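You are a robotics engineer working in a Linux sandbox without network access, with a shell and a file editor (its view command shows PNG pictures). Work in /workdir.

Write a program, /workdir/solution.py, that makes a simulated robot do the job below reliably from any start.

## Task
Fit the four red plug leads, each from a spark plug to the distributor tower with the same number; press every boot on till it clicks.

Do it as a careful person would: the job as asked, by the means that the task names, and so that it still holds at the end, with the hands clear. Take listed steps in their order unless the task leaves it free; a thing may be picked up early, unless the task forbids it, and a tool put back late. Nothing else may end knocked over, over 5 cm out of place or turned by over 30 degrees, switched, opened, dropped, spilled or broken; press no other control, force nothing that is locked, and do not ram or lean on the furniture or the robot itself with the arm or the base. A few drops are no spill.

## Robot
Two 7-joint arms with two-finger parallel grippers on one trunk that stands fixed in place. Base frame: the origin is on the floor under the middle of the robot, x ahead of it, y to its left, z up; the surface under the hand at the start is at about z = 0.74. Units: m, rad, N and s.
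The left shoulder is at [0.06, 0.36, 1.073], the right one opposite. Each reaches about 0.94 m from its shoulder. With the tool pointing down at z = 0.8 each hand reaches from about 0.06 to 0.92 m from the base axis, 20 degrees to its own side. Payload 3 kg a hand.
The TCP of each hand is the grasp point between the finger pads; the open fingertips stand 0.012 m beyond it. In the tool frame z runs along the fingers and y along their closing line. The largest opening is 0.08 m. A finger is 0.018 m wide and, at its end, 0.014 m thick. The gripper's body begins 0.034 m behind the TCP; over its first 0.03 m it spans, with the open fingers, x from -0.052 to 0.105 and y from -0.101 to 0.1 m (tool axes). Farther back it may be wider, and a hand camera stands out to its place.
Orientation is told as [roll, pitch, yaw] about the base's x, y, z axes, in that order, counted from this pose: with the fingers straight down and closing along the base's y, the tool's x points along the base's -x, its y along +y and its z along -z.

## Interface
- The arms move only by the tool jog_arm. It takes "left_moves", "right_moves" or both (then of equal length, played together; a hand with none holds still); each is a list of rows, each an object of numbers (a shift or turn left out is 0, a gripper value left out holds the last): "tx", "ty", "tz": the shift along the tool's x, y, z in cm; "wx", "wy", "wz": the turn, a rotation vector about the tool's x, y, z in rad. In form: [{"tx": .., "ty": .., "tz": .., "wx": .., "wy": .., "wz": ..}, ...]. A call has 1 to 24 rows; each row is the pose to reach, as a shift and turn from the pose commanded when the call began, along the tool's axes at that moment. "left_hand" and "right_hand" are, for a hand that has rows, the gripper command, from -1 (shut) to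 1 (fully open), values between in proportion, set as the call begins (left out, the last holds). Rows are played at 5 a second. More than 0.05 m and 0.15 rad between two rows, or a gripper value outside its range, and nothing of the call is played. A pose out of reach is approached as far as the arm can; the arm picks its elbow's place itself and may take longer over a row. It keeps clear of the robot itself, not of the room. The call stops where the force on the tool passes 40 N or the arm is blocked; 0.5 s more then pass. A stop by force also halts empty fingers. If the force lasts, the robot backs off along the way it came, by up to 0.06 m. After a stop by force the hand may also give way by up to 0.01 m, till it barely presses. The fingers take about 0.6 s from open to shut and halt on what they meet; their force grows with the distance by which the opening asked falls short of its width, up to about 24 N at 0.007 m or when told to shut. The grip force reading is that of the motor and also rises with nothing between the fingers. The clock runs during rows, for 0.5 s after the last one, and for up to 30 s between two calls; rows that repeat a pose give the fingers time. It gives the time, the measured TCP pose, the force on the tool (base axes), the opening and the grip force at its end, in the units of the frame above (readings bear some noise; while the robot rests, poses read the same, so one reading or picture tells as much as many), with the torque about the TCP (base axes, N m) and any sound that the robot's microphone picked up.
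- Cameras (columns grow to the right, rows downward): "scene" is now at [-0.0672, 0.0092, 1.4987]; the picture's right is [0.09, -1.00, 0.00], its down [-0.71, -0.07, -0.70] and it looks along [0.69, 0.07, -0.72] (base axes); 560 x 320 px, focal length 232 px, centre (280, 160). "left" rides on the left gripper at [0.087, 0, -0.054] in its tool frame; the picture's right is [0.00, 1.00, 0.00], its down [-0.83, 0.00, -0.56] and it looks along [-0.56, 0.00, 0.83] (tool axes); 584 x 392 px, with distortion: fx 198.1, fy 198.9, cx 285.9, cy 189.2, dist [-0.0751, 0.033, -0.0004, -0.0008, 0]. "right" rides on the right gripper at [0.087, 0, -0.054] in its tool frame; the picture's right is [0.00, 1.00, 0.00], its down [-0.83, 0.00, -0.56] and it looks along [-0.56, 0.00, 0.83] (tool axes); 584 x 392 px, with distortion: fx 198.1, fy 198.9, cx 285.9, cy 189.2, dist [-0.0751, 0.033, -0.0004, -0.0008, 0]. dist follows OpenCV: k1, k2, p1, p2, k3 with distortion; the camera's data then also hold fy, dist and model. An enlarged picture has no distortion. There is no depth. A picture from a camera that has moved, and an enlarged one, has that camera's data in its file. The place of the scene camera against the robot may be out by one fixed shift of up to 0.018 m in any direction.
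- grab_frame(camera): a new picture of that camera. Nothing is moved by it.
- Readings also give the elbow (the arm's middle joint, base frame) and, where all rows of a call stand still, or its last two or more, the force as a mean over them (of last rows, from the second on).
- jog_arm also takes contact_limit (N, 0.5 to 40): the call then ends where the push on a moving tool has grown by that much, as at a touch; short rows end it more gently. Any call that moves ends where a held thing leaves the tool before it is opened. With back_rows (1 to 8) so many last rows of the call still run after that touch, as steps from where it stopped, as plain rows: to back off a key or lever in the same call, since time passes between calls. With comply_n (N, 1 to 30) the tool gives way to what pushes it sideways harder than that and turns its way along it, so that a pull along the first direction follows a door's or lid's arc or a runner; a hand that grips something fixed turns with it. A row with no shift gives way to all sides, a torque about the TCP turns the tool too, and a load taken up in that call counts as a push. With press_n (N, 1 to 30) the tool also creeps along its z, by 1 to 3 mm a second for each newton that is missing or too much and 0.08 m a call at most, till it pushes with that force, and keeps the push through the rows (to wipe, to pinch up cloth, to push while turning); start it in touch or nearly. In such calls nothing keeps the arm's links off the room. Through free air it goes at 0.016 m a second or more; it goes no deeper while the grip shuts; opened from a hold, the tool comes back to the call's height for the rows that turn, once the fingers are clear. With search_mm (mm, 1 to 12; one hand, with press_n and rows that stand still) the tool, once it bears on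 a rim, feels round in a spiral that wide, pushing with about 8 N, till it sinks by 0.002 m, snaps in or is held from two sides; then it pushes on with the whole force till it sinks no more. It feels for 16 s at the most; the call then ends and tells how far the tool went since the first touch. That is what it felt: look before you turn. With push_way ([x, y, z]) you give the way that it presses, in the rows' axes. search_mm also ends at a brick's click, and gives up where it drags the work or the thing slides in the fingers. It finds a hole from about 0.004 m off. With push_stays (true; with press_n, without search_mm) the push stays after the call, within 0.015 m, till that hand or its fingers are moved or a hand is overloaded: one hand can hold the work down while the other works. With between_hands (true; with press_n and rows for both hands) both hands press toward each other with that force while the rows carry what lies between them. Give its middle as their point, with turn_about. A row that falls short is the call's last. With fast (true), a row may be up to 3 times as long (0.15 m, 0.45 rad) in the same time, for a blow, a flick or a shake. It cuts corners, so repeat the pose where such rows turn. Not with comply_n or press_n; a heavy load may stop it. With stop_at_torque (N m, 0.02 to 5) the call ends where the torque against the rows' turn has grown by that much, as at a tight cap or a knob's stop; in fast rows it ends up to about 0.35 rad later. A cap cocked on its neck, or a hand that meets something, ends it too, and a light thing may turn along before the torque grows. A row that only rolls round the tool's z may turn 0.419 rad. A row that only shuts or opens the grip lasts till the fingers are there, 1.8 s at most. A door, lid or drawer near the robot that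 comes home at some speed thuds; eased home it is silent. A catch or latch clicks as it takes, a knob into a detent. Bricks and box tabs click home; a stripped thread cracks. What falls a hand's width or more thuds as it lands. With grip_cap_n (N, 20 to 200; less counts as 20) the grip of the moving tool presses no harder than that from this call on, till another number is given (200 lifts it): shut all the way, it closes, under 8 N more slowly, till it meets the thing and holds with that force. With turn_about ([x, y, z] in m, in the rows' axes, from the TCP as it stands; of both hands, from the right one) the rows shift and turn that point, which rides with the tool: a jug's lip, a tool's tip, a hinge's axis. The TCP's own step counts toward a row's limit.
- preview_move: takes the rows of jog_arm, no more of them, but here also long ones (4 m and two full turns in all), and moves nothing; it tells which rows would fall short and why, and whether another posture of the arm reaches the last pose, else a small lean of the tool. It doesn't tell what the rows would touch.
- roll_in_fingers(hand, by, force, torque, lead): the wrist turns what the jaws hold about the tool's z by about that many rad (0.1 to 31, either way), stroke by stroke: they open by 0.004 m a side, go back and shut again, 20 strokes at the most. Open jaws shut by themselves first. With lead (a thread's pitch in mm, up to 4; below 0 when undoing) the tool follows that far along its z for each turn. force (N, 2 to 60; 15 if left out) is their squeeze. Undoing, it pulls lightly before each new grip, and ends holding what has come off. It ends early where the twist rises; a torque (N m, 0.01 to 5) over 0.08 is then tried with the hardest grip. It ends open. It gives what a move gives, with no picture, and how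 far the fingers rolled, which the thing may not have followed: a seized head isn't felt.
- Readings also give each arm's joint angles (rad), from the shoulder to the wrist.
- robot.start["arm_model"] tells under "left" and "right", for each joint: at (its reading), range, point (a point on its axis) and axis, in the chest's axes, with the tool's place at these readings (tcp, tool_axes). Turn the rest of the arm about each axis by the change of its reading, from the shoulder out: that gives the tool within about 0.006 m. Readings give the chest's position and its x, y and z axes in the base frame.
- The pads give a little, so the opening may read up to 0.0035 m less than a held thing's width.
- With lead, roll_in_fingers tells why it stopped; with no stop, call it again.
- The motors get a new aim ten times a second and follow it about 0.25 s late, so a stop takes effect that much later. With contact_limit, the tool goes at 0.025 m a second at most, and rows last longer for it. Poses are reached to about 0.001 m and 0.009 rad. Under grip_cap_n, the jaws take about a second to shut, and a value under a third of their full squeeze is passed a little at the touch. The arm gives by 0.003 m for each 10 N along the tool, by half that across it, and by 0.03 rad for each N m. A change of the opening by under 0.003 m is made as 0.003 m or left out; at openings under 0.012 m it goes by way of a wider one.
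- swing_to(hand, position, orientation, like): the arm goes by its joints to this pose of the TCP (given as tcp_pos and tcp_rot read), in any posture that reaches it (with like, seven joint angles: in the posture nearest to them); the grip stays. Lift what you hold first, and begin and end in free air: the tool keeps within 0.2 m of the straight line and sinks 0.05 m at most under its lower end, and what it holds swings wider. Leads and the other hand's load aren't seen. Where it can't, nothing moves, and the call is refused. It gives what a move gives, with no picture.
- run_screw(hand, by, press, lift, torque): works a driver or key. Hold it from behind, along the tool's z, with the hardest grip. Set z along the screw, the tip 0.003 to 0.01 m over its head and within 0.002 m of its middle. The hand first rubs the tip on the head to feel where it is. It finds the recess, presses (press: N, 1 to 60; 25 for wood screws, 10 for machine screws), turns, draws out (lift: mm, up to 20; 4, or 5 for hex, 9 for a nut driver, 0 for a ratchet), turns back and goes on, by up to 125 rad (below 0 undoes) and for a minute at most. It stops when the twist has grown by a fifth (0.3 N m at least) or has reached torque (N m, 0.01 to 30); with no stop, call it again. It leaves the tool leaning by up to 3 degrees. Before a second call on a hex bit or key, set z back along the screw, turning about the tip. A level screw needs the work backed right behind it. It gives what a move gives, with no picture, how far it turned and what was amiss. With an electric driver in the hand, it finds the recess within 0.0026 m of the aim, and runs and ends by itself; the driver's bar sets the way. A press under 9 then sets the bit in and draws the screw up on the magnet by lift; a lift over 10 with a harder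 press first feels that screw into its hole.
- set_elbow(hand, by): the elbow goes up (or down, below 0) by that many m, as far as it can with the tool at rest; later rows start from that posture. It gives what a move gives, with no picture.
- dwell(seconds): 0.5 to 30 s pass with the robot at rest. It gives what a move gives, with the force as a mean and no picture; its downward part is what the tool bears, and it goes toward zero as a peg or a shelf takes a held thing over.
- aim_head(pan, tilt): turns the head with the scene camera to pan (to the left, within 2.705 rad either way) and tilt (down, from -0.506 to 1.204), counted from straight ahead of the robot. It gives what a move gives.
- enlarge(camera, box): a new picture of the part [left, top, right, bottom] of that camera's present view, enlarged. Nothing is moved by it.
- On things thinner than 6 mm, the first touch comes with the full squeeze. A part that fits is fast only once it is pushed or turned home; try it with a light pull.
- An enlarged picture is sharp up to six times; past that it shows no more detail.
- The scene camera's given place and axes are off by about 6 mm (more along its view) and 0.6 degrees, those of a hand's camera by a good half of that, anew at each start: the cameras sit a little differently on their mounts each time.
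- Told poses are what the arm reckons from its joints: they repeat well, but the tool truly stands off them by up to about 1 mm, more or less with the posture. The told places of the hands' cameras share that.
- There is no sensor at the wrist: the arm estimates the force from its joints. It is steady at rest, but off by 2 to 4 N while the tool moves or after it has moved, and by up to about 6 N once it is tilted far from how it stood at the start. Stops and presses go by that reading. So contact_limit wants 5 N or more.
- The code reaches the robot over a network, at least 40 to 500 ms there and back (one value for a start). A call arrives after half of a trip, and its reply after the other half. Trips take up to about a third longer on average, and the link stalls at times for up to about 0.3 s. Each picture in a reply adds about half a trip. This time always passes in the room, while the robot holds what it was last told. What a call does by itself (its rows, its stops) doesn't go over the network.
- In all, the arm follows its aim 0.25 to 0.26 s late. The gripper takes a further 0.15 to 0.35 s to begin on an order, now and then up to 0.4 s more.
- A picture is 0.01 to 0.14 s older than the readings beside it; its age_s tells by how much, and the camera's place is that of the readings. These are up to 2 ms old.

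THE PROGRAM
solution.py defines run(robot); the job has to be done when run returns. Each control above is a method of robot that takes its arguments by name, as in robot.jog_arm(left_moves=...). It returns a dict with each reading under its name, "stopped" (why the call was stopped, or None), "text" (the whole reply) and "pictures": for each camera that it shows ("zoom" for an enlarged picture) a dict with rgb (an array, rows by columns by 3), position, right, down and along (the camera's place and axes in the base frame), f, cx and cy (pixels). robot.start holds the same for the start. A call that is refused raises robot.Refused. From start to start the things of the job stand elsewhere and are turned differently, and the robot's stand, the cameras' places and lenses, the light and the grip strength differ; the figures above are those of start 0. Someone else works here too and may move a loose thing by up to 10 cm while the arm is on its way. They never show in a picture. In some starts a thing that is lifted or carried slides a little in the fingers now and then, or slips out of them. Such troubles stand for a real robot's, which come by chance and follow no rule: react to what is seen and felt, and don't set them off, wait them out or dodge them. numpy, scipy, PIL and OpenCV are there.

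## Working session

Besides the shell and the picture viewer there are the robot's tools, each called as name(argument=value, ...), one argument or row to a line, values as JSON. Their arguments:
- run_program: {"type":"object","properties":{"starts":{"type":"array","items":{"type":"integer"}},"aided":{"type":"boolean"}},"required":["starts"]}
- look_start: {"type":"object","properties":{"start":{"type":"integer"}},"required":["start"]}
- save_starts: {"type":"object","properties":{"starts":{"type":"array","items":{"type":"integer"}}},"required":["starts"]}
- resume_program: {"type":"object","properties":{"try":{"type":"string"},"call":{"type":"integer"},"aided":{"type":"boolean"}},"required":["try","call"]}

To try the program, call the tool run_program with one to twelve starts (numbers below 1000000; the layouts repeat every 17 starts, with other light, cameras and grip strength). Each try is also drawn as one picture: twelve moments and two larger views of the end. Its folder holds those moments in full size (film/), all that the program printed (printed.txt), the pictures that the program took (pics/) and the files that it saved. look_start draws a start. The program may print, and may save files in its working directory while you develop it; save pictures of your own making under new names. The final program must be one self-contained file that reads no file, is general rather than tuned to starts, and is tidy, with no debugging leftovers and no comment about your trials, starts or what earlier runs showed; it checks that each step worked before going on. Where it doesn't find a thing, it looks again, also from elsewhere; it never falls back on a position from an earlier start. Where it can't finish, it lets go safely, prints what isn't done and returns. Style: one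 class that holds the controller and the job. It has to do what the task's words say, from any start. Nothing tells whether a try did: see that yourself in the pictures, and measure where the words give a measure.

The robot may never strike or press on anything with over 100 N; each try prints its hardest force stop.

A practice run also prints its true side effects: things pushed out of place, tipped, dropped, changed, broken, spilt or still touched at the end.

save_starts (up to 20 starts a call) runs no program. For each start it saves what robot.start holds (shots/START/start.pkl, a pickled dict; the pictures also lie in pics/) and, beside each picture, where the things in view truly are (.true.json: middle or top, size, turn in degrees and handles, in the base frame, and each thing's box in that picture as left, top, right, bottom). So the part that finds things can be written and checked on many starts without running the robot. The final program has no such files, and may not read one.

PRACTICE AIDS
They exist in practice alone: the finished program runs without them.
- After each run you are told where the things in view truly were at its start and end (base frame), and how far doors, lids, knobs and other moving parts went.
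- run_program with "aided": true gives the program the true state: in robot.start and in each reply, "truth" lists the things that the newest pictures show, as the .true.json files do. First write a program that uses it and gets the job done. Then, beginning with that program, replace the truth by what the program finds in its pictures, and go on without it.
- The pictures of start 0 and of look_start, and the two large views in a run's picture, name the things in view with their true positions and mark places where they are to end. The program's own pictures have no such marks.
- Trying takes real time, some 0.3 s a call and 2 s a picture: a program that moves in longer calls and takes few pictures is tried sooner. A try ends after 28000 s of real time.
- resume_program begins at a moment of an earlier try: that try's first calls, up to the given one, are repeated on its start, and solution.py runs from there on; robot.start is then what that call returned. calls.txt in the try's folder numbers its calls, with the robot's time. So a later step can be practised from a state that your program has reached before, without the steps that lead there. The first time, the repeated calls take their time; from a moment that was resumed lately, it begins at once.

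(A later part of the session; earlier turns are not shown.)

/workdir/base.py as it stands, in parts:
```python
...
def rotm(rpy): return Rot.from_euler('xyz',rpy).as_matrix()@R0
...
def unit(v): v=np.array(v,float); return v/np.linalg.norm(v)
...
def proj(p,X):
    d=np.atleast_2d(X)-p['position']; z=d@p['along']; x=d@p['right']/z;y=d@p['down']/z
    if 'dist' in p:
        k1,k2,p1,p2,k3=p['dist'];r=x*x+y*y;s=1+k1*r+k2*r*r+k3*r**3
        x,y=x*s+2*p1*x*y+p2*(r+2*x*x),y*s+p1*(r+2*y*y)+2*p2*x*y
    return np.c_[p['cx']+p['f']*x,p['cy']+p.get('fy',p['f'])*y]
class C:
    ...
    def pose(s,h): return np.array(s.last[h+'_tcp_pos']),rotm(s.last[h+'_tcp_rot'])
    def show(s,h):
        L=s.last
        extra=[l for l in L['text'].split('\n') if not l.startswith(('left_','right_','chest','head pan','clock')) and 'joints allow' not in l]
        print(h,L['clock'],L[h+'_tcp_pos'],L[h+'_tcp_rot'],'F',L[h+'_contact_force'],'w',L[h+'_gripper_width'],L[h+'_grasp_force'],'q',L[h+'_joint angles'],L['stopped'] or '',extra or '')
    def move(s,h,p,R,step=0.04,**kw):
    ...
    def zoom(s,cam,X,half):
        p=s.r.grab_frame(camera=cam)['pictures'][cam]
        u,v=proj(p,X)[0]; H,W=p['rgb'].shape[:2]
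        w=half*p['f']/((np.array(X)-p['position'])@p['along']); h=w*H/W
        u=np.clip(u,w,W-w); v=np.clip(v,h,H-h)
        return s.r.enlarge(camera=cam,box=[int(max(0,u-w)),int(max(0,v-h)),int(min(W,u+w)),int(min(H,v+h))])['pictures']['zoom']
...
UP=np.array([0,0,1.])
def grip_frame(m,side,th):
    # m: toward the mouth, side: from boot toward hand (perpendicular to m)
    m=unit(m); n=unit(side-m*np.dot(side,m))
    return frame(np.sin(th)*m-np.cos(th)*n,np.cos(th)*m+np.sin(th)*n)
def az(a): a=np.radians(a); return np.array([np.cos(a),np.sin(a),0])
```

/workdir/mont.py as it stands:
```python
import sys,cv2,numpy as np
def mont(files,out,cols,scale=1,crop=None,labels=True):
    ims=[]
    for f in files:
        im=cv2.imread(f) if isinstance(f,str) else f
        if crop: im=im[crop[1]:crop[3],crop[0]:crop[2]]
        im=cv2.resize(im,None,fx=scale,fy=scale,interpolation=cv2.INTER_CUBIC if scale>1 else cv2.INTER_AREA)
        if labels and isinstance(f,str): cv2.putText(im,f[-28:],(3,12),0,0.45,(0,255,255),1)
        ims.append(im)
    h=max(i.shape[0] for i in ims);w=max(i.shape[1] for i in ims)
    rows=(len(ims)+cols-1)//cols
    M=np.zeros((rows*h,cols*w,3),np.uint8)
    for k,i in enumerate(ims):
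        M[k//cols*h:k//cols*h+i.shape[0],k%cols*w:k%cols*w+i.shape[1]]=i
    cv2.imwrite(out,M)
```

run_program(
  starts=[0],
  aided=true,
)

```text
start 0: the program ran to its end; ended at 26 s after 23 calls; force stops 1, the hardest at 42 N; side effects: ht0 a is still touched; picture: runs/006_start0/film.png
truly, at the start (base frame, m): plug lead middle [0.461, 0.014, 0.745]; lead boot middle [0.436, 0.199, 0.749], turned 8.0 degrees; lead boot middle [0.486, -0.172, 0.749], turned -173.0 degrees; plug lead middle [0.619, 0.106, 0.745]; lead boot middle [0.62, 0.293, 0.749], turned 2.0 degrees; lead boot middle [0.619, -0.081, 0.749], turned 179.0 degrees; plug lead middle [0.547, 0.013, 0.745]; lead boot middle [0.55, 0.2, 0.749], turned 0.0 degrees; lead boot middle [0.544, -0.174, 0.749], turned 178.0 degrees; plug lead middle [0.637, 0.013, 0.749]; lead boot middle [0.633, 0.2, 0.75], turned -169.0 degrees; lead boot middle [0.642, -0.174, 0.749], turned 1.0 degrees; sold label middle [0.808, 0.36, 0.815], turned -90.0 degrees; red tape gun middle [0.602, 0.424, 0.769], turned 10.0 degrees; label feeder middle [0.834, 0.36, 0.777], turned -90.0 degrees
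truly, at the end (base frame, m): plug lead middle [0.67, -0.064, 0.899]; lead boot middle [0.682, 0.05, 0.892], turned -82.0 degrees; lead boot middle [0.647, -0.174, 0.766], turned -105.0 degrees; plug lead middle [0.619, 0.106, 0.745]; lead boot middle [0.62, 0.293, 0.75], turned 0.0 degrees; lead boot middle [0.619, -0.081, 0.75], turned -177.0 degrees; plug lead middle [0.548, 0.013, 0.745]; lead boot middle [0.55, 0.2, 0.75], turned -4.0 degrees; lead boot middle [0.544, -0.174, 0.75], turned -147.0 degrees; plug lead middle [0.652, 0.015, 0.749]; lead boot middle [0.633, 0.2, 0.75], turned -176.0 degrees; lead boot middle [0.699, -0.166, 0.75], turned 16.0 degrees; sold label middle [0.808, 0.36, 0.815], turned -90.0 degrees; label feeder middle [0.834, 0.36, 0.777], turned -90.0 degrees; red tape gun middle [0.602, 0.424, 0.769], turned 10.0 degrees; pad shim middle [0.707, -0.495, 0.786], turned -90.0 degrees
6, -0.34]  
right 3.5 [0.49, -0.25, 0.9506] [0.002, -0.002, 1.697] F [-0.2, 1.5, 0.3] w 0.0361 0.1 q [0.321, -0.119, -0.073, 2.555, -0.009, 0.707, -1.44]  
left 5.3 [0.4358, 0.1996, 0.7557] [0.0, 0.787, -1.428] F [0.7, -0.1, -1.3] w 0.0355 0.0 q [0.353, 0.578, 0.243, 2.234, -0.778, 1.117, -0.199]  
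left 6.9 [0.4361, 0.199, 0.7554] [0.0, 0.785, -1.428] F [1.2, 0.4, -1.7] w 0.0182 24.4 q [0.353, 0.579, 0.243, 2.232, -0.777, 1.117, -0.199]  
left 9.3 [0.4401, 0.1696, 0.8265] [0.002, -0.199, -1.433] F [-1.3, 0.4, -1.5] w 0.0182 24.0 q [-0.374, 0.237, 0.764, 2.705, 0.059, 0.164, -1.124]  
{'name': 'lead boot', 'centre': [0.484, -0.159, 0.76], 'size': [0.019, 0.019, 0.048], 'yaw': -83.0, 'tilt': 62, 'foot_top_z': [0.74, 0.779]}
right 12.9 [0.4843, -0.1585, 0.8152] [-0.009, 0.783, 0.117] F [0.5, -1.0, 1.2] w 0.0361 0.0 q [0.41, 0.623, -0.04, 1.876, 0.194, 1.415, 0.14]  
right 14.4 [0.4805, -0.1588, 0.7675] [-0.005, 0.801, 0.112] F [0.6, 0.9, 1.3] w 0.0363 0.1 q [0.401, 0.728, -0.03, 1.848, 0.206, 1.358, 0.129] stopped in row 3 (right hand): the force on the tool passed its limit at 42 N (the readings are from after the stop); the commanded pose is now the measured one ['stops so far: 1, the hardest at 42 N', 'stopped in row 3 (right hand): the force on the tool passed its limit at 42 N (the readings are from after the stop); the commanded pose is now the measured one']
right 16.4 [0.4804, -0.1589, 0.7675] [-0.012, 0.799, 0.109] F [2.2, 1.3, 0.3] w 0.0 18.0 q [0.405, 0.726, -0.031, 1.85, 0.202, 1.356, 0.134]  ['stops so far: 1, the hardest at 42 N']
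right 18.8 [0.514, -0.1552, 0.8265] [0.002, -0.204, 0.122] F [-1.6, 1.1, -0.6] w 0.0 18.1 q [0.642, 0.305, -0.202, 2.52, -0.038, 0.129, 0.37]  ['stops so far: 1, the hardest at 42 N']
left 21.8 [0.4795, 0.1063, 0.9437] [-0.007, -0.785, -1.567] F [-0.1, 0.7, -0.1] w 0.0182 23.9 q [-1.194, 0.648, 1.562, 2.604, 0.356, 0.297, -1.621]  ['stops so far: 1, the hardest at 42 N']
right 21.8 [0.4806, -0.1073, 0.9445] [0.002, -0.785, 1.575] F [-0.5, -0.1, -0.9] w 0.0 18.3 q [-1.213, 0.855, 1.478, 2.608, -0.262, 0.29, -1.178]  ['stops so far: 1, the hardest at 42 N']
left 24.6 [0.6813, 0.0559, 0.8932] [0.005, -0.785, -1.402] F [-1.2, 1.7, -0.5] w 0.0182 24.1 q [-0.466, 0.852, 0.937, 1.93, 0.257, 0.318, -1.471]  ['stops so far: 1, the hardest at 42 N']
right 24.6 [0.72, -0.1265, 0.942] [0.009, -0.787, 1.56] F [-2.5, 0.3, -1.1] w 0.0 17.8 q [-0.738, 1.075, 1.18, 1.74, -0.251, 0.719, -1.302]  ['stops so far: 1, the hardest at 42 N']
```

```bash
cd /workdir; cat > zm.py <<'E'
import sys,glob
from mont import *
d=sorted(glob.glob('runs/'+sys.argv[1]+'*'))[0]
f=sorted(glob.glob(d+'/pics/*_zoom.png'))
if len(sys.argv)>2: f=eval('f['+sys.argv[2]+']')
mont(f,'v/a.png',int(sys.argv[3]) if len(sys.argv)>3 else 3,float(sys.argv[4]) if len(sys.argv)>4 else 1)
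E
python3 zm.py 006; tail -1 runs/006*/calls.txt
```

```text
23 26.0 s enlarge
```

View /workdir/v/a.png

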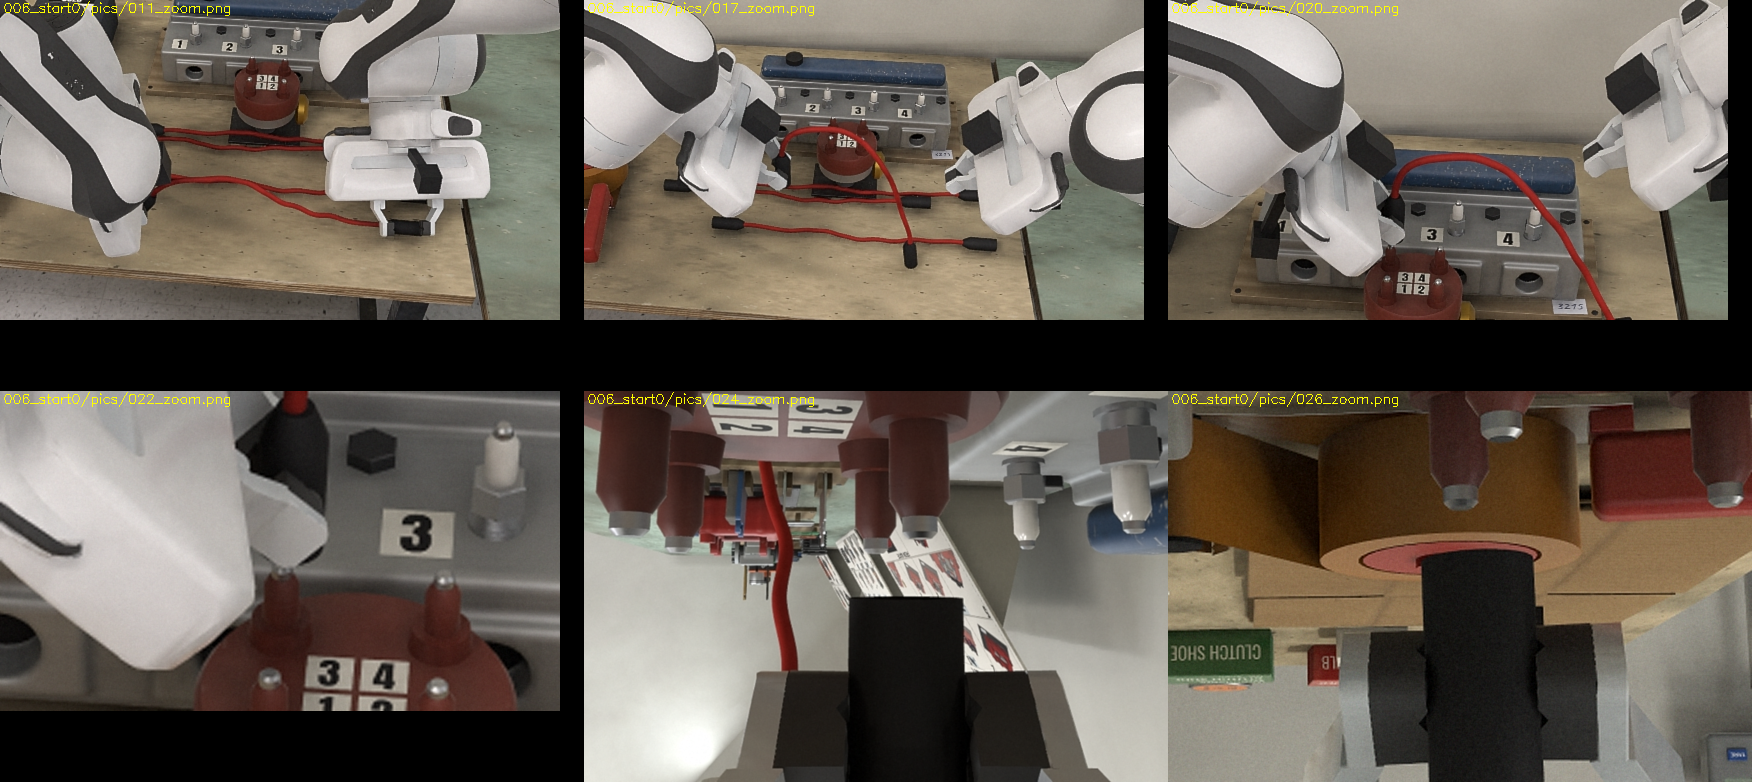

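```bash
cd /workdir; cat > t4.py <<'E'
def rel(c,h,d,n=1,**kw):
    p,R=c.pose(h); d=R.T@np.array(d)*100
    c.last=c.r.jog_arm(**{h+'_moves':[dict(tx=float(d[0]*(k+1)/n),ty=float(d[1]*(k+1)/n),tz=float(d[2]*(k+1)/n)) for k in range(n)]},**kw); c.show(h)
def run(robot):
    c=C(robot)
    c.last=robot.dwell(seconds=0.5); c.show('left')
    rel(c,'left',[0,0,-0.008])
    for k in range(12):
        rel(c,'left',[0,0,-0.0025])
        if k in (1,4,7): robot.enlarge(camera='left',box=[200,110,380,230])
        if c.last['stopped'] or c.last['left_contact_force'][2]>28: break
    robot.enlarge(camera='left',box=[200,110,380,230])
    print(c.last['text'])
    for k in range(8):
        rel(c,'left',[0,0,0.003])
    robot.enlarge(camera='left',box=[200,110,380,230])
E
cat base.py t4.py > solution.py
```

```text
(no output)
```

resume_program(
  try="006_start0",
  call=23,
)

```text
start 0: the program ran to its end; ended at 45 s after 27 calls; force stops 1, the hardest at 42 N; side effects: ht0 a is still touched; picture: runs/007_start0/film.png
truly, at the start (base frame, m): plug lead middle [0.461, 0.014, 0.745]; lead boot middle [0.436, 0.199, 0.749], turned 8.0 degrees; lead boot middle [0.486, -0.172, 0.749], turned -173.0 degrees; plug lead middle [0.619, 0.106, 0.745]; lead boot middle [0.62, 0.293, 0.749], turned 2.0 degrees; lead boot middle [0.619, -0.081, 0.749], turned 179.0 degrees; plug lead middle [0.547, 0.013, 0.745]; lead boot middle [0.55, 0.2, 0.749], turned 0.0 degrees; lead boot middle [0.544, -0.174, 0.749], turned 178.0 degrees; plug lead middle [0.637, 0.013, 0.749]; lead boot middle [0.633, 0.2, 0.75], turned -169.0 degrees; lead boot middle [0.642, -0.174, 0.749], turned 1.0 degrees; sold label middle [0.808, 0.36, 0.815], turned -90.0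 degrees; red tape gun middle [0.602, 0.424, 0.769], turned 10.0 degrees; label feeder middle [0.834, 0.36, 0.777], turned -90.0 degrees
truly, at the end (base frame, m): plug lead middle [0.678, -0.066, 0.894]; lead boot middle [0.682, 0.051, 0.877], turned -82.0 degrees; lead boot middle [0.661, -0.181, 0.766], turned -98.0 degrees; plug lead middle [0.619, 0.106, 0.745]; lead boot middle [0.62, 0.293, 0.75], turned 0.0 degrees; lead boot middle [0.619, -0.081, 0.75], turned -177.0 degrees; plug lead middle [0.548, 0.013, 0.745]; lead boot middle [0.55, 0.2, 0.75], turned -4.0 degrees; lead boot middle [0.544, -0.174, 0.75], turned -147.0 degrees; plug lead middle [0.652, 0.015, 0.749]; lead boot middle [0.633, 0.2, 0.75], turned -176.0 degrees; lead boot middle [0.699, -0.166, 0.75], turned 16.0 degrees; sold label middle [0.808, 0.36, 0.815], turned -90.0 degrees; label feeder middle [0.834, 0.36, 0.777], turned -90.0 degrees; red tape gun middle [0.602, 0.424, 0.769], turned 10.0 degrees; pad shim middle [0.707, -0.495, 0.786], turned -90.0 degrees
.5, 5.1, 22.4] w 0.0182 23.8 q [-0.452, 0.92, 0.913, 1.915, 0.237, 0.278, -1.504]  ['stops so far: 1, the hardest at 42 N']
clock: 38.5
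left_tcp_pos: [0.683, 0.0587, 0.8632]
left_tcp_rot: [0.012, -0.789, -1.403]
left_contact_force: [-1.5, 5.1, 22.4]
left_torque: [-0.32, -0.37, -0.32]
left_gripper_width: 0.0182
left_grasp_force: 23.8
left_joint angles: [-0.452, 0.92, 0.913, 1.915, 0.237, 0.278, -1.504]
left_elbow: [0.342, 0.4238, 1.2241]
right_tcp_pos: [0.7194, -0.1266, 0.9426]
right_tcp_rot: [0.009, -0.787, 1.562]
right_contact_force: [-2.0, 0.2, -0.5]
right_torque: [0.16, -0.23, 0.11]
right_gripper_width: 0.0
right_grasp_force: 18.1
right_joint angles: [-0.738, 1.075, 1.182, 1.742, -0.251, 0.719, -1.302]
right_elbow: [0.3279, -0.5011, 1.1961]
left joints allow a turn about the tool's z of: [2.967, -4.014]
chest position: [-0.0004, 0.0001, 1.0731]
chest axes: [[1.0, 0.0, 0.0005], [0.0, 1.0, -0.0001], [-0.0005, 0.0001, 1.0]]
head pan, tilt: [0.094, 0.799]
stops so far: 1, the hardest at 42 N
left 39.5 [0.683, 0.0587, 0.8632] [0.011, -0.789, -1.402] F [0.3, 4.5, 15.8] w 0.0182 23.8 q [-0.452, 0.92, 0.913, 1.915, 0.237, 0.279, -1.503]  ['stops so far: 1, the hardest at 42 N']
left 40.3 [0.683, 0.0587, 0.8632] [0.009, -0.789, -1.4] F [1.4, 4.4, 9.4] w 0.0182 24.5 q [-0.45, 0.918, 0.913, 1.915, 0.237, 0.279, -1.501]  ['stops so far: 1, the hardest at 42 N']
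left 41.1 [0.683, 0.0586, 0.8632] [0.006, -0.787, -1.396] F [3.0, 3.9, 2.8] w 0.0182 24.0 q [-0.449, 0.916, 0.911, 1.915, 0.237, 0.281, -1.497]  ['stops so far: 1, the hardest at 42 N']
left 42.0 [0.683, 0.0586, 0.8633] [0.003, -0.784, -1.394] F [4.8, 3.5, -3.8] w 0.0182 24.2 q [-0.447, 0.913, 0.909, 1.915, 0.237, 0.283, -1.494]  ['stops so far: 1, the hardest at 42 N']
left 42.8 [0.683, 0.0584, 0.8642] [0.004, -0.782, -1.394] F [5.6, 3.3, -8.9] w 0.0182 23.9 q [-0.445, 0.908, 0.908, 1.915, 0.237, 0.284, -1.491]  ['stops so far: 1, the hardest at 42 N']
left 43.6 [0.6831, 0.0584, 0.871] [0.009, -0.782, -1.398] F [2.8, 3.7, -2.4] w 0.0182 23.7 q [-0.45, 0.895, 0.915, 1.92, 0.239, 0.29, -1.485]  ['stops so far: 1, the hardest at 42 N']
left 44.4 [0.6822, 0.0576, 0.8746] [0.007, -0.783, -1.4] F [1.5, 2.4, 0.7] w 0.0182 24.3 q [-0.454, 0.888, 0.92, 1.923, 0.241, 0.295, -1.484]  ['heard: pop', 'stops so far: 1, the hardest at 42 N']
left 45.2 [0.6811, 0.0565, 0.8774] [0.003, -0.784, -1.4] F [0.7, 2.4, -1.6] w 0.0182 23.9 q [-0.457, 0.883, 0.923, 1.925, 0.243, 0.3, -1.48]  ['stops so far: 1, the hardest at 42 N']
```

```bash
cd /workdir; python3 zm.py 007 -5: 3 0.7; cut -c1-250 runs/007*/printed.txt | head -16
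```

```text
left 27.2 [0.6811, 0.0565, 0.8925] [0.003, -0.784, -1.4] F [-0.7, 1.8, -0.5] w 0.0182 24.0 q [-0.466, 0.852, 0.935, 1.93, 0.257, 0.319, -1.471]  ['stops so far: 1, the hardest at 42 N']
left 28.1 [0.6814, 0.0568, 0.8851] [0.005, -0.786, -1.4] F [-1.6, 0.9, -0.4] w 0.0182 23.9 q [-0.461, 0.867, 0.93, 1.927, 0.251, 0.309, -1.478]  ['stops so far: 1, the hardest at 42 N']
left 28.9 [0.6812, 0.0566, 0.882] [0.003, -0.786, -1.4] F [-1.4, 1.0, -0.1] w 0.0182 24.3 q [-0.459, 0.874, 0.927, 1.927, 0.251, 0.307, -1.482]  ['stops so far: 1, the hardest at 42 N']
left 29.7 [0.6811, 0.0568, 0.8795] [0.003, -0.786, -1.4] F [-1.8, 1.4, 1.4] w 0.0182 24.0 q [-0.457, 0.88, 0.925, 1.925, 0.25, 0.304, -1.484]  ['stops so far: 1, the hardest at 42 N']
left 30.7 [0.6814, 0.0568, 0.8777] [0.003, -0.786, -1.4] F [-1.0, 1.1, 1.4] w 0.0182 23.6 q [-0.456, 0.883, 0.923, 1.923, 0.248, 0.3, -1.485]  ['stops so far: 1, the hardest at 42 N']
left 31.5 [0.6816, 0.057, 0.876] [0.005, -0.786, -1.402] F [0.1, 1.5, 4.1] w 0.0182 23.9 q [-0.456, 0.887, 0.922, 1.923, 0.246, 0.297, -1.487]  ['stops so far: 1, the hardest at 42 N']
left 32.3 [0.6823, 0.0573, 0.8747] [0.007, -0.783, -1.402] F [0.2, 3.0, 7.1] w 0.0182 24.1 q [-0.452, 0.89, 0.918, 1.92, 0.244, 0.297, -1.487]  ['stops so far: 1, the hardest at 42 N']
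left 33.3 [0.6829, 0.0585, 0.872] [0.009, -0.783, -1.4] F [1.8, 3.9, 6.5] w 0.0182 23.7 q [-0.452, 0.895, 0.916, 1.92, 0.243, 0.291, -1.491]  ['stops so far: 1, the hardest at 42 N']
left 34.2 [0.683, 0.0585, 0.8695] [0.011, -0.784, -1.4] F [3.0, 4.1, 7.8] w 0.0182 24.4 q [-0.45, 0.901, 0.915, 1.918, 0.243, 0.286, -1.492]  ['stops so far: 1, the hardest at 42 N']
left 35.0 [0.6832, 0.0585, 0.8685] [0.012, -0.786, -1.401] F [1.4, 3.9, 12.0] w 0.0182 23.2 q [-0.45, 0.904, 0.915, 1.918, 0.241, 0.284, -1.496]  ['stops so far: 1, the hardest at 42 N']
left 36.0 [0.6829, 0.0585, 0.8677] [0.012, -0.786, -1.401] F [0.8, 4.3, 14.8] w 0.0182 24.0 q [-0.45, 0.906, 0.915, 1.918, 0.241, 0.283, -1.497]  ['stops so far: 1, the hardest at 42 N']
left 36.8 [0.6832, 0.0584, 0.8643] [0.011, -0.787, -1.402] F [1.1, 4.8, 13.0] w 0.0182 24.3 q [-0.45, 0.915, 0.913, 1.916, 0.239, 0.279, -1.499]  ['heard: snap', 'stops so far: 1, the hardest at 42 N']
left 37.7 [0.683, 0.0586, 0.8633] [0.012, -0.787, -1.402] F [0.0, 4.6, 15.8] w 0.0182 23.2 q [-0.45, 0.918, 0.911, 1.915, 0.237, 0.279, -1.501]  ['stops so far: 1, the hardest at 42 N']
left 38.5 [0.683, 0.0587, 0.8632] [0.012, -0.789, -1.403] F [-1.5, 5.1, 22.4] w 0.0182 23.8 q [-0.452, 0.92, 0.913, 1.915, 0.237, 0.278, -1.504]  ['stops so far: 1, the hardest at 42 N']
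clock: 38.5
left_tcp_pos: [0.683, 0.0587, 0.8632]
```

View /workdir/v/a.png

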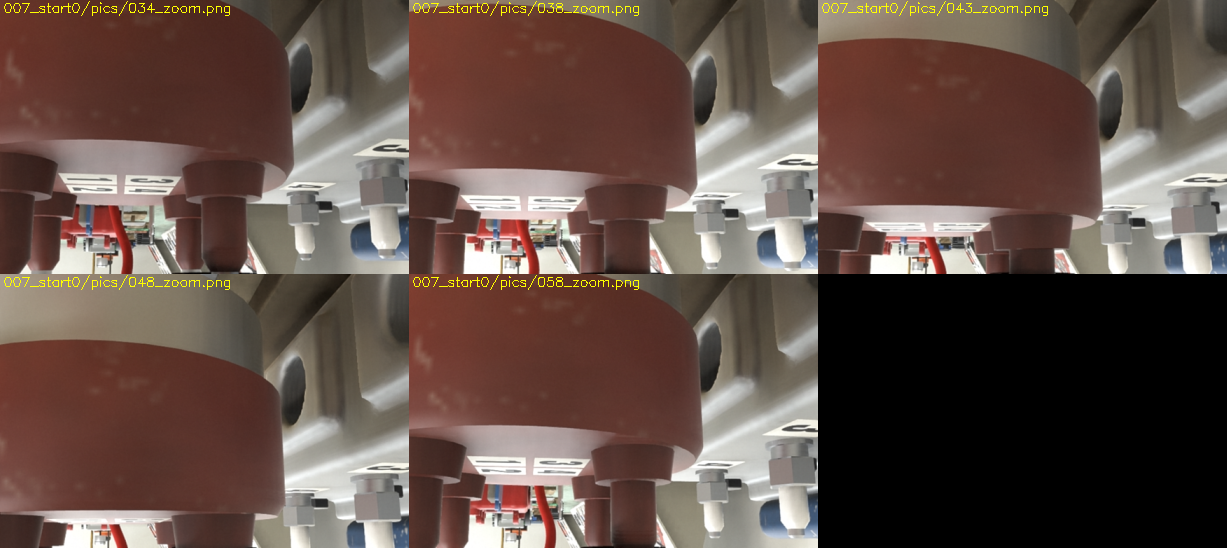

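```bash
cd /workdir
cat > t5.py <<'E'
def rectify(p,z,x0,x1,y0,y1,res):
    xs=np.arange(x0,x1,res);ys=np.arange(y0,y1,res)
    X=np.stack(np.broadcast_arrays(xs[:,None],ys[None,:],z),-1)
    uv=proj(p,X.reshape(-1,3)).reshape(len(xs),len(ys),2).astype(np.float32)-0.5
    return cv2.remap(p['rgb'],uv[...,0],uv[...,1],cv2.INTER_LINEAR),xs,ys
def run(robot):
    c=C(robot)
    p=c.zoom('scene',[0.68,0,0.8],0.33)
    im,xs,ys=rectify(p,0.834,0.45,0.9,-0.3,0.3,0.002); im=im.astype(np.float32)+1
    red=((im[...,0]-im[...,1])/(im[...,0]+im[...,1])>0.28).astype(np.float32)
    yy,xx=np.mgrid[-20:21,-20:21]*0.002; r=np.hypot(xx,yy)
    k=((r>0.022)&(r<0.04))/((r>0.022)&(r<0.04)).sum()-0.5*(r<0.012)/(r<0.012).sum()
    s=cv2.filter2D(red,-1,k); i,j=np.unravel_index(s.argmax(),s.shape); D=np.array([xs[i],ys[j],0.834]); print(D,s.max())
    T=D+[0.05,0,-0.01]
    for h,o,sg in (('left','right',1),('right','left',-1)):
        c.move(o,[0.45,-sg*0.35,1.1],rotm([0,0,0]))
        for a,phi,d in ((180,15,0.24),(125,25,0.24),(90,15,0.22),(100,-10,0.22),(150,35,0.2)):
            R=grip_frame(-UP,az(sg*a),np.radians(90-phi))
            cam=T-d*(R@unit([-0.33,0,0.94]))
            c.move(h,cam-R@[0.087,0,-0.054],R)
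            c.zoom(h,T,0.175)
E
cat base.py t5.py > solution.py
```

```text
(no output)
```

run_program(
  starts=[2,6,12],
)

```text
start 2: the program ran to its end; ended at 32 s after 34 calls; force stops 0; side effects: none; picture: runs/008_start2/film.png
truly, at the start (base frame, m): plug lead middle [0.509, 0.017, 0.745]; lead boot middle [0.533, 0.202, 0.749], turned -7.0 degrees; lead boot middle [0.485, -0.169, 0.749], turned 172.0 degrees; plug lead middle [0.56, -0.052, 0.745]; lead boot middle [0.569, 0.135, 0.749], turned -2.0 degrees; lead boot middle [0.551, -0.239, 0.749], turned 176.0 degrees; plug lead middle [0.611, -0.024, 0.745]; lead boot middle [0.611, 0.163, 0.749], turned 0.0 degrees; lead boot middle [0.611, -0.211, 0.749], turned 179.0 degrees; plug lead middle [0.696, 0.024, 0.749]; lead boot middle [0.711, 0.21, 0.75], turned 176.0 degrees; lead boot middle [0.702, -0.163, 0.749], turned 3.0 degrees; caliper pad middle [0.617, -0.545, 0.78], turned -90.0 degrees; caliper pad middle [0.665, -0.545, 0.78], turned -90.0 degrees; pad shim middle [0.715, -0.545, 0.786], turned -90.0 degrees; pad shim middle [0.757, -0.545, 0.786], turned -90.0 degrees
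truly, at the end (base frame, m): plug lead middle [0.509, 0.017, 0.745]; lead boot middle [0.533, 0.202, 0.749], turned -7.0 degrees; lead boot middle [0.485, -0.169, 0.749], turned 172.0 degrees; plug lead middle [0.56, -0.052, 0.745]; lead boot middle [0.569, 0.135, 0.749], turned -2.0 degrees; lead boot middle [0.551, -0.239, 0.749], turned 176.0 degrees; plug lead middle [0.611, -0.024, 0.745]; lead boot middle [0.611, 0.163, 0.749], turned 0.0 degrees; lead boot middle [0.611, -0.211, 0.749], turned 179.0 degrees; plug lead middle [0.696, 0.024, 0.749]; lead boot middle [0.711, 0.21, 0.75], turned 176.0 degrees; lead boot middle [0.702, -0.163, 0.749], turned 3.0 degrees; red tape gun middle [0.652, 0.374, 0.769], turned 10.0 degrees; sold label middle [0.858, 0.31, 0.815], turned -90.0 degrees; shipping carton right bottom flap middle [0.543, 0.575, 0.745], turned to -0.0 degrees (shut 90.0, open 0.0); label feeder middle [0.884, 0.31, 0.777], turned -90.0 degrees
truly, parts that move: shipping carton right bottom flap turns from 90 (shut) to 0 (open) degrees: -0 at the start, -0 to -0 on the way, -0 at the end; shipping carton back bottom flap turns from 90 (shut) to 0 (open) degrees: 0 at the start, 0 to 0 on the way, 0 at the end
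[ 0.712 -0.016  0.834] 0.72019404
right 2.1 [0.4495, -0.3502, 1.0998] [0.002, -0.003, 0.0] F [-0.3, 0.4, -1.9] w 0.0799 0.1 q [0.052, -0.513, -0.024, 2.506, -0.012, 1.145, 0.037]  
left 5.1 [0.7244, -0.0148, 0.9937] [0.002, -0.264, -0.002] F [-1.3, 0.4, 0.9] w 0.0799 0.0 q [0.443, 0.632, 0.122, 1.421, -0.269, 0.88, 0.682]  
left 8.4 [0.7239, 0.0366, 0.9822] [0.0, -0.439, -0.957] F [0.4, 0.7, 0.7] w 0.0799 0.0 q [-0.04, 0.576, 0.534, 1.717, -0.082, 0.541, -0.527]  
left 10.3 [0.762, 0.0103, 0.9764] [-0.002, -0.264, -1.574] F [-0.8, 1.2, 1.6] w 0.0799 0.1 q [0.061, 0.897, 0.581, 1.121, -0.227, 1.11, -1.058]  
left 12.0 [0.7646, -0.0233, 0.974] [-0.012, -0.044, -1.486] F [0.6, 0.5, 0.4] w 0.0799 0.0 q [0.377, 1.18, 0.398, 0.48, -0.325, 1.499, -0.932]  ['left hand out of reach, approached as far as the arm can: row 3 (row 3: the arm is stretched; short by 0.017 m and 0.122 rad)']
left 14.8 [0.7107, 0.0152, 0.9461] [0.002, -0.616, -0.522] F [0.5, -1.4, 1.9] w 0.0799 0.0 q [0.318, 0.545, 0.154, 1.89, -0.265, 0.101, 0.159]  
left 18.2 [0.4499, 0.3493, 1.1023] [0.0, -0.002, 0.002] F [-0.1, -0.3, 0.4] w 0.0799 0.0 q [-0.058, -0.513, 0.077, 2.499, 0.04, 1.154, -0.005]  
right 21.9 [0.7262, -0.0179, 0.994] [0.0, -0.262, -0.002] F [-0.7, -0.5, 0.2] w 0.0799 0.0 q [0.354, 0.585, 0.178, 1.504, -0.297, 0.848, 0.667]  
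right 24.5 [0.7234, -0.0694, 0.9838] [-0.002, -0.438, 0.96] F [-0.5, 1.8, -1.0] w 0.0799 0.2 q [-0.147, 0.55, 0.597, 1.775, -0.086, 0.538, -0.569]  
right 27.2 [0.7623, -0.0417, 0.9742] [0.005, -0.262, 1.571] F [-1.4, 1.1, -1.1] w 0.0799 0.1 q [-0.028, 0.862, 0.625, 1.208, -0.244, 1.086, -1.077]  
right 29.0 [0.7656, 0.0031, 0.9727] [0.007, 0.035, 1.449] F [-1.1, 0.7, -1.3] w 0.0799 0.0 q [0.38, 1.176, 0.368, 0.471, -0.363, 1.548, -0.902]  ['right hand out of reach, approached as far as the arm can: row 3 (row 3: the arm is stretched; short by 0.005 m and 0.035 rad)']
right 31.9 [0.7105, -0.0472, 0.947] [0.004, -0.616, 0.518] F [1.1, 1.6, 0.1] w 0.0799 0.1 q [0.211, 0.515, 0.222, 1.95, -0.255, 0.079, 0.099]

start 6: the program ran to its end; ended at 31 s after 34 calls; force stops 0; side effects: none; picture: runs/008_start6/film.png
truly, at the start (base frame, m): plug lead middle [0.449, 0.073, 0.745]; lead boot middle [0.434, 0.259, 0.749], turned 5.0 degrees; lead boot middle [0.463, -0.114, 0.749], turned -176.0 degrees; plug lead middle [0.577, 0.143, 0.745]; lead boot middle [0.516, 0.32, 0.749], turned 19.0 degrees; lead boot middle [0.638, -0.034, 0.749], turned -163.0 degrees; plug lead middle [0.557, 0.066, 0.745]; lead boot middle [0.56, 0.253, 0.75], turned -30.0 degrees; lead boot middle [0.558, -0.121, 0.749], turned -180.0 degrees; plug lead middle [0.671, 0.153, 0.75]; lead boot middle [0.645, 0.338, 0.75], turned 6.0 degrees; lead boot middle [0.67, -0.033, 0.75], turned 179.0 degrees; red tape gun middle [0.602, 0.474, 0.769], turned 10.0 degrees; sold label middle [0.808, 0.41, 0.815], turned -90.0 degrees; label feeder middle [0.834, 0.41, 0.777], turned -90.0 degrees; pad shim middle [0.665, -0.445, 0.786], turned -90.0 degrees
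truly, at the end (base frame, m): plug lead middle [0.449, 0.073, 0.745]; lead boot middle [0.434, 0.259, 0.749], turned 5.0 degrees; lead boot middle [0.463, -0.114, 0.749], turned -176.0 degrees; plug lead middle [0.577, 0.143, 0.745]; lead boot middle [0.516, 0.32, 0.749], turned 19.0 degrees; lead boot middle [0.638, -0.034, 0.749], turned -163.0 degrees; plug lead middle [0.557, 0.066, 0.745]; lead boot middle [0.56, 0.253, 0.75], turned -30.0 degrees; lead boot middle [0.558, -0.121, 0.749], turned -180.0 degrees; plug lead middle [0.671, 0.153, 0.75]; lead boot middle [0.645, 0.338, 0.75], turned 6.0 degrees; lead boot middle [0.67, -0.033, 0.75], turned 179.0 degrees; red tape gun middle [0.602, 0.474, 0.769], turned 10.0 degrees; sold label middle [0.808, 0.41, 0.815], turned -90.0 degrees; label feeder middle [0.834, 0.41, 0.777], turned -90.0 degrees
[0.672 0.072 0.834] 0.80990785
right 2.9 [0.4493, -0.3498, 1.0997] [0.002, -0.004, 0.002] F [2.1, -0.6, 1.8] w 0.08 0.1 q [0.101, -0.515, -0.068, 2.508, -0.035, 1.145, 0.054]  
left 5.0 [0.6841, 0.0717, 0.9929] [0.0, -0.26, 0.004] F [0.7, 0.3, 0.6] w 0.08 0.0 q [0.305, 0.394, 0.159, 1.81, -0.262, 0.723, 0.627]  
left 7.7 [0.6845, 0.1257, 0.9834] [0.009, -0.442, -0.974] F [1.6, -1.9, -0.7] w 0.08 0.0 q [-0.227, 0.374, 0.588, 2.009, 0.138, 0.468, -0.792]  
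left 9.8 [0.722, 0.0996, 0.9755] [-0.012, -0.264, -1.568] F [1.0, -0.9, 0.0] w 0.08 0.1 q [-0.147, 0.635, 0.588, 1.559, -0.101, 0.956, -1.182]  
left 11.8 [0.73, 0.0309, 0.9729] [0.008, 0.175, -1.393] F [1.9, -0.9, -0.9] w 0.08 0.0 q [0.284, 0.857, 0.356, 1.047, -0.408, 1.398, -0.757]  
left 14.7 [0.6687, 0.1033, 0.9465] [-0.004, -0.611, -0.515] F [1.7, -1.0, 0.2] w 0.08 0.1 q [0.079, 0.377, 0.302, 2.19, -0.134, -0.014, -0.056]  
left 17.8 [0.4506, 0.349, 1.1009] [0.0, -0.004, -0.003] F [3.0, -2.5, -1.6] w 0.08 0.0 q [-0.271, -0.529, 0.265, 2.499, 0.147, 1.155, -0.101]  
right 21.1 [0.6843, 0.072, 0.991] [-0.004, -0.258, 0.0] F [1.0, -2.2, 0.7] w 0.08 0.1 q [0.485, 0.637, 0.194, 1.421, -0.342, 0.909, 0.817]  
right 23.8 [0.6837, 0.018, 0.9842] [0.002, -0.442, 0.962] F [1.4, -2.2, 0.0] w 0.08 0.2 q [-0.005, 0.555, 0.592, 1.775, -0.182, 0.503, -0.367]  
right 25.9 [0.7226, 0.0452, 0.976] [0.005, -0.258, 1.568] F [1.4, -2.0, -0.3] w 0.08 0.1 q [0.087, 0.873, 0.649, 1.206, -0.291, 1.063, -0.929]  
right 27.7 [0.7262, 0.0826, 0.9742] [0.009, -0.017, 1.468] F [1.7, -1.5, 0.5] w 0.08 0.1 q [0.452, 1.187, 0.475, 0.475, -0.419, 1.52, -0.805]  ['right hand out of reach, approached as far as the arm can: row 3 (row 3: the arm is stretched; short by 0.013 m and 0.087 rad)']
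right 30.9 [0.6696, 0.042, 0.9461] [0.002, -0.615, 0.524] F [2.7, -2.3, -1.4] w 0.08 0.1 q [0.374, 0.536, 0.173, 1.887, -0.571, 0.127, 0.513]

start 12: the program ran to its end; ended at 35 s after 34 calls; force stops 0; side effects: none; picture: runs/008_start12/film.png
truly, at the start (base frame, m): plug lead middle [0.512, -0.029, 0.748]; lead boot middle [0.486, 0.154, 0.75], turned 14.0 degrees; lead boot middle [0.512, -0.216, 0.75], turned -179.0 degrees; plug lead middle [0.516, 0.041, 0.748]; lead boot middle [0.493, 0.226, 0.749], turned 3.0 degrees; lead boot middle [0.554, -0.143, 0.749], turned -165.0 degrees; plug lead middle [0.593, -0.06, 0.745]; lead boot middle [0.606, 0.127, 0.749], turned -3.0 degrees; lead boot middle [0.58, -0.246, 0.749], turned 175.0 degrees; plug lead middle [0.654, 0.034, 0.745]; lead boot middle [0.643, 0.22, 0.749], turned 4.0 degrees; lead boot middle [0.664, -0.153, 0.749], turned -178.0 degrees; red tape gun middle [0.652, 0.374, 0.769], turned 10.0 degrees; sold label middle [0.858, 0.31, 0.815], turned -90.0 degrees; caliper pad middle [0.617, -0.545, 0.78], turned -90.0 degrees
truly, at the end (base frame, m): plug lead middle [0.512, -0.029, 0.748]; lead boot middle [0.486, 0.154, 0.75], turned 14.0 degrees; lead boot middle [0.512, -0.216, 0.75], turned -179.0 degrees; plug lead middle [0.516, 0.041, 0.748]; lead boot middle [0.493, 0.226, 0.749], turned 3.0 degrees; lead boot middle [0.554, -0.143, 0.749], turned -165.0 degrees; plug lead middle [0.593, -0.06, 0.745]; lead boot middle [0.606, 0.127, 0.749], turned -3.0 degrees; lead boot middle [0.58, -0.246, 0.749], turned 175.0 degrees; plug lead middle [0.654, 0.034, 0.745]; lead boot middle [0.643, 0.22, 0.749], turned 4.0 degrees; lead boot middle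 [0.664, -0.153, 0.749], turned -178.0 degrees; red tape gun middle [0.652, 0.374, 0.769], turned 10.0 degrees; sold label middle [0.858, 0.31, 0.815], turned -90.0 degrees; shipping carton right bottom flap middle [0.543, 0.575, 0.745], turned to -0.0 degrees (shut 90.0, open 0.0); label feeder middle [0.884, 0.31, 0.777], turned -90.0 degrees
truly, parts that move: shipping carton right bottom flap turns from 90 (shut) to 0 (open) degrees: -0 at the start, -0 to -0 on the way, -0 at the end; shipping carton back bottom flap turns from 90 (shut) to 0 (open) degrees: 0 at the start, 0 to 0 on the way, 0 at the end
[ 0.702 -0.016  0.834] 0.69495416
right 2.0 [0.4494, -0.3501, 1.1005] [0.002, -0.002, 0.002] F [-0.4, 0.5, -1.1] w 0.08 0.0 q [0.03, -0.513, -0.005, 2.505, 0.0, 1.148, 0.023]  
left 5.0 [0.7143, -0.0154, 0.9933] [-0.002, -0.258, 0.003] F [-0.6, -0.3, -0.9] w 0.08 0.0 q [0.449, 0.606, 0.122, 1.466, -0.264, 0.867, 0.695]  
left 8.6 [0.7147, 0.0382, 0.9823] [0.007, -0.44, -0.962] F [-0.1, 0.1, 0.9] w 0.08 0.0 q [-0.04, 0.545, 0.532, 1.765, -0.068, 0.518, -0.534]  
left 10.9 [0.7518, 0.0094, 0.9753] [-0.002, -0.262, -1.574] F [-1.1, 0.4, 0.3] w 0.08 0.1 q [0.049, 0.857, 0.581, 1.194, -0.215, 1.079, -1.052]  
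left 13.0 [0.756, -0.0293, 0.9747] [-0.011, -0.005, -1.466] F [-0.4, -0.4, 0.8] w 0.08 0.0 q [0.387, 1.155, 0.4, 0.52, -0.354, 1.508, -0.885]  ['left hand out of reach, approached as far as the arm can: row 3 (row 3: the arm is stretched; short by 0.011 m and 0.07 rad)']
left 16.2 [0.7001, 0.0148, 0.9467] [0.0, -0.611, -0.522] F [-0.5, 0.0, 2.4] w 0.08 0.0 q [0.328, 0.522, 0.148, 1.925, -0.257, 0.094, 0.162]  
left 20.0 [0.4501, 0.3496, 1.1008] [0.001, 0.002, -0.006] F [0.2, 0.2, 0.3] w 0.08 0.0 q [-0.047, -0.51, 0.066, 2.499, 0.033, 1.152, -0.009]  
right 22.9 [0.7158, -0.017, 0.9928] [-0.004, -0.259, 0.0] F [-1.0, -1.6, 0.1] w 0.08 0.1 q [0.333, 0.564, 0.208, 1.545, -0.319, 0.84, 0.689]  
right 25.8 [0.7146, -0.0709, 0.9828] [0.0, -0.44, 0.96] F [0.4, 0.5, 1.2] w 0.08 0.1 q [-0.182, 0.534, 0.632, 1.815, -0.099, 0.518, -0.559]  
right 28.2 [0.7516, -0.0416, 0.9763] [0.004, -0.262, 1.567] F [0.4, -1.8, -1.3] w 0.08 0.1 q [-0.061, 0.831, 0.658, 1.278, -0.26, 1.059, -1.056]  
right 30.6 [0.7564, 0.0094, 0.9739] [0.003, 0.077, 1.435] F [0.6, 0.4, 0.8] w 0.08 0.0 q [0.417, 1.206, 0.367, 0.407, -0.4, 1.604, -0.876]  ['right hand out of reach, approached as far as the arm can: row 4 (row 4: the arm is stretched; short by 0.014 m and 0.105 rad)']
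right 34.0 [0.6993, -0.0457, 0.9458] [-0.002, -0.615, 0.524] F [2.2, -2.4, 0.4] w 0.08 0.1 q [0.178, 0.501, 0.25, 1.979, -0.374, 0.07, 0.201]
```

```bash
cd /workdir; python3 zm.py 008_start2 : 4 0.8; ls runs | tail -3
```

```text
008_start12
008_start2
008_start6
```

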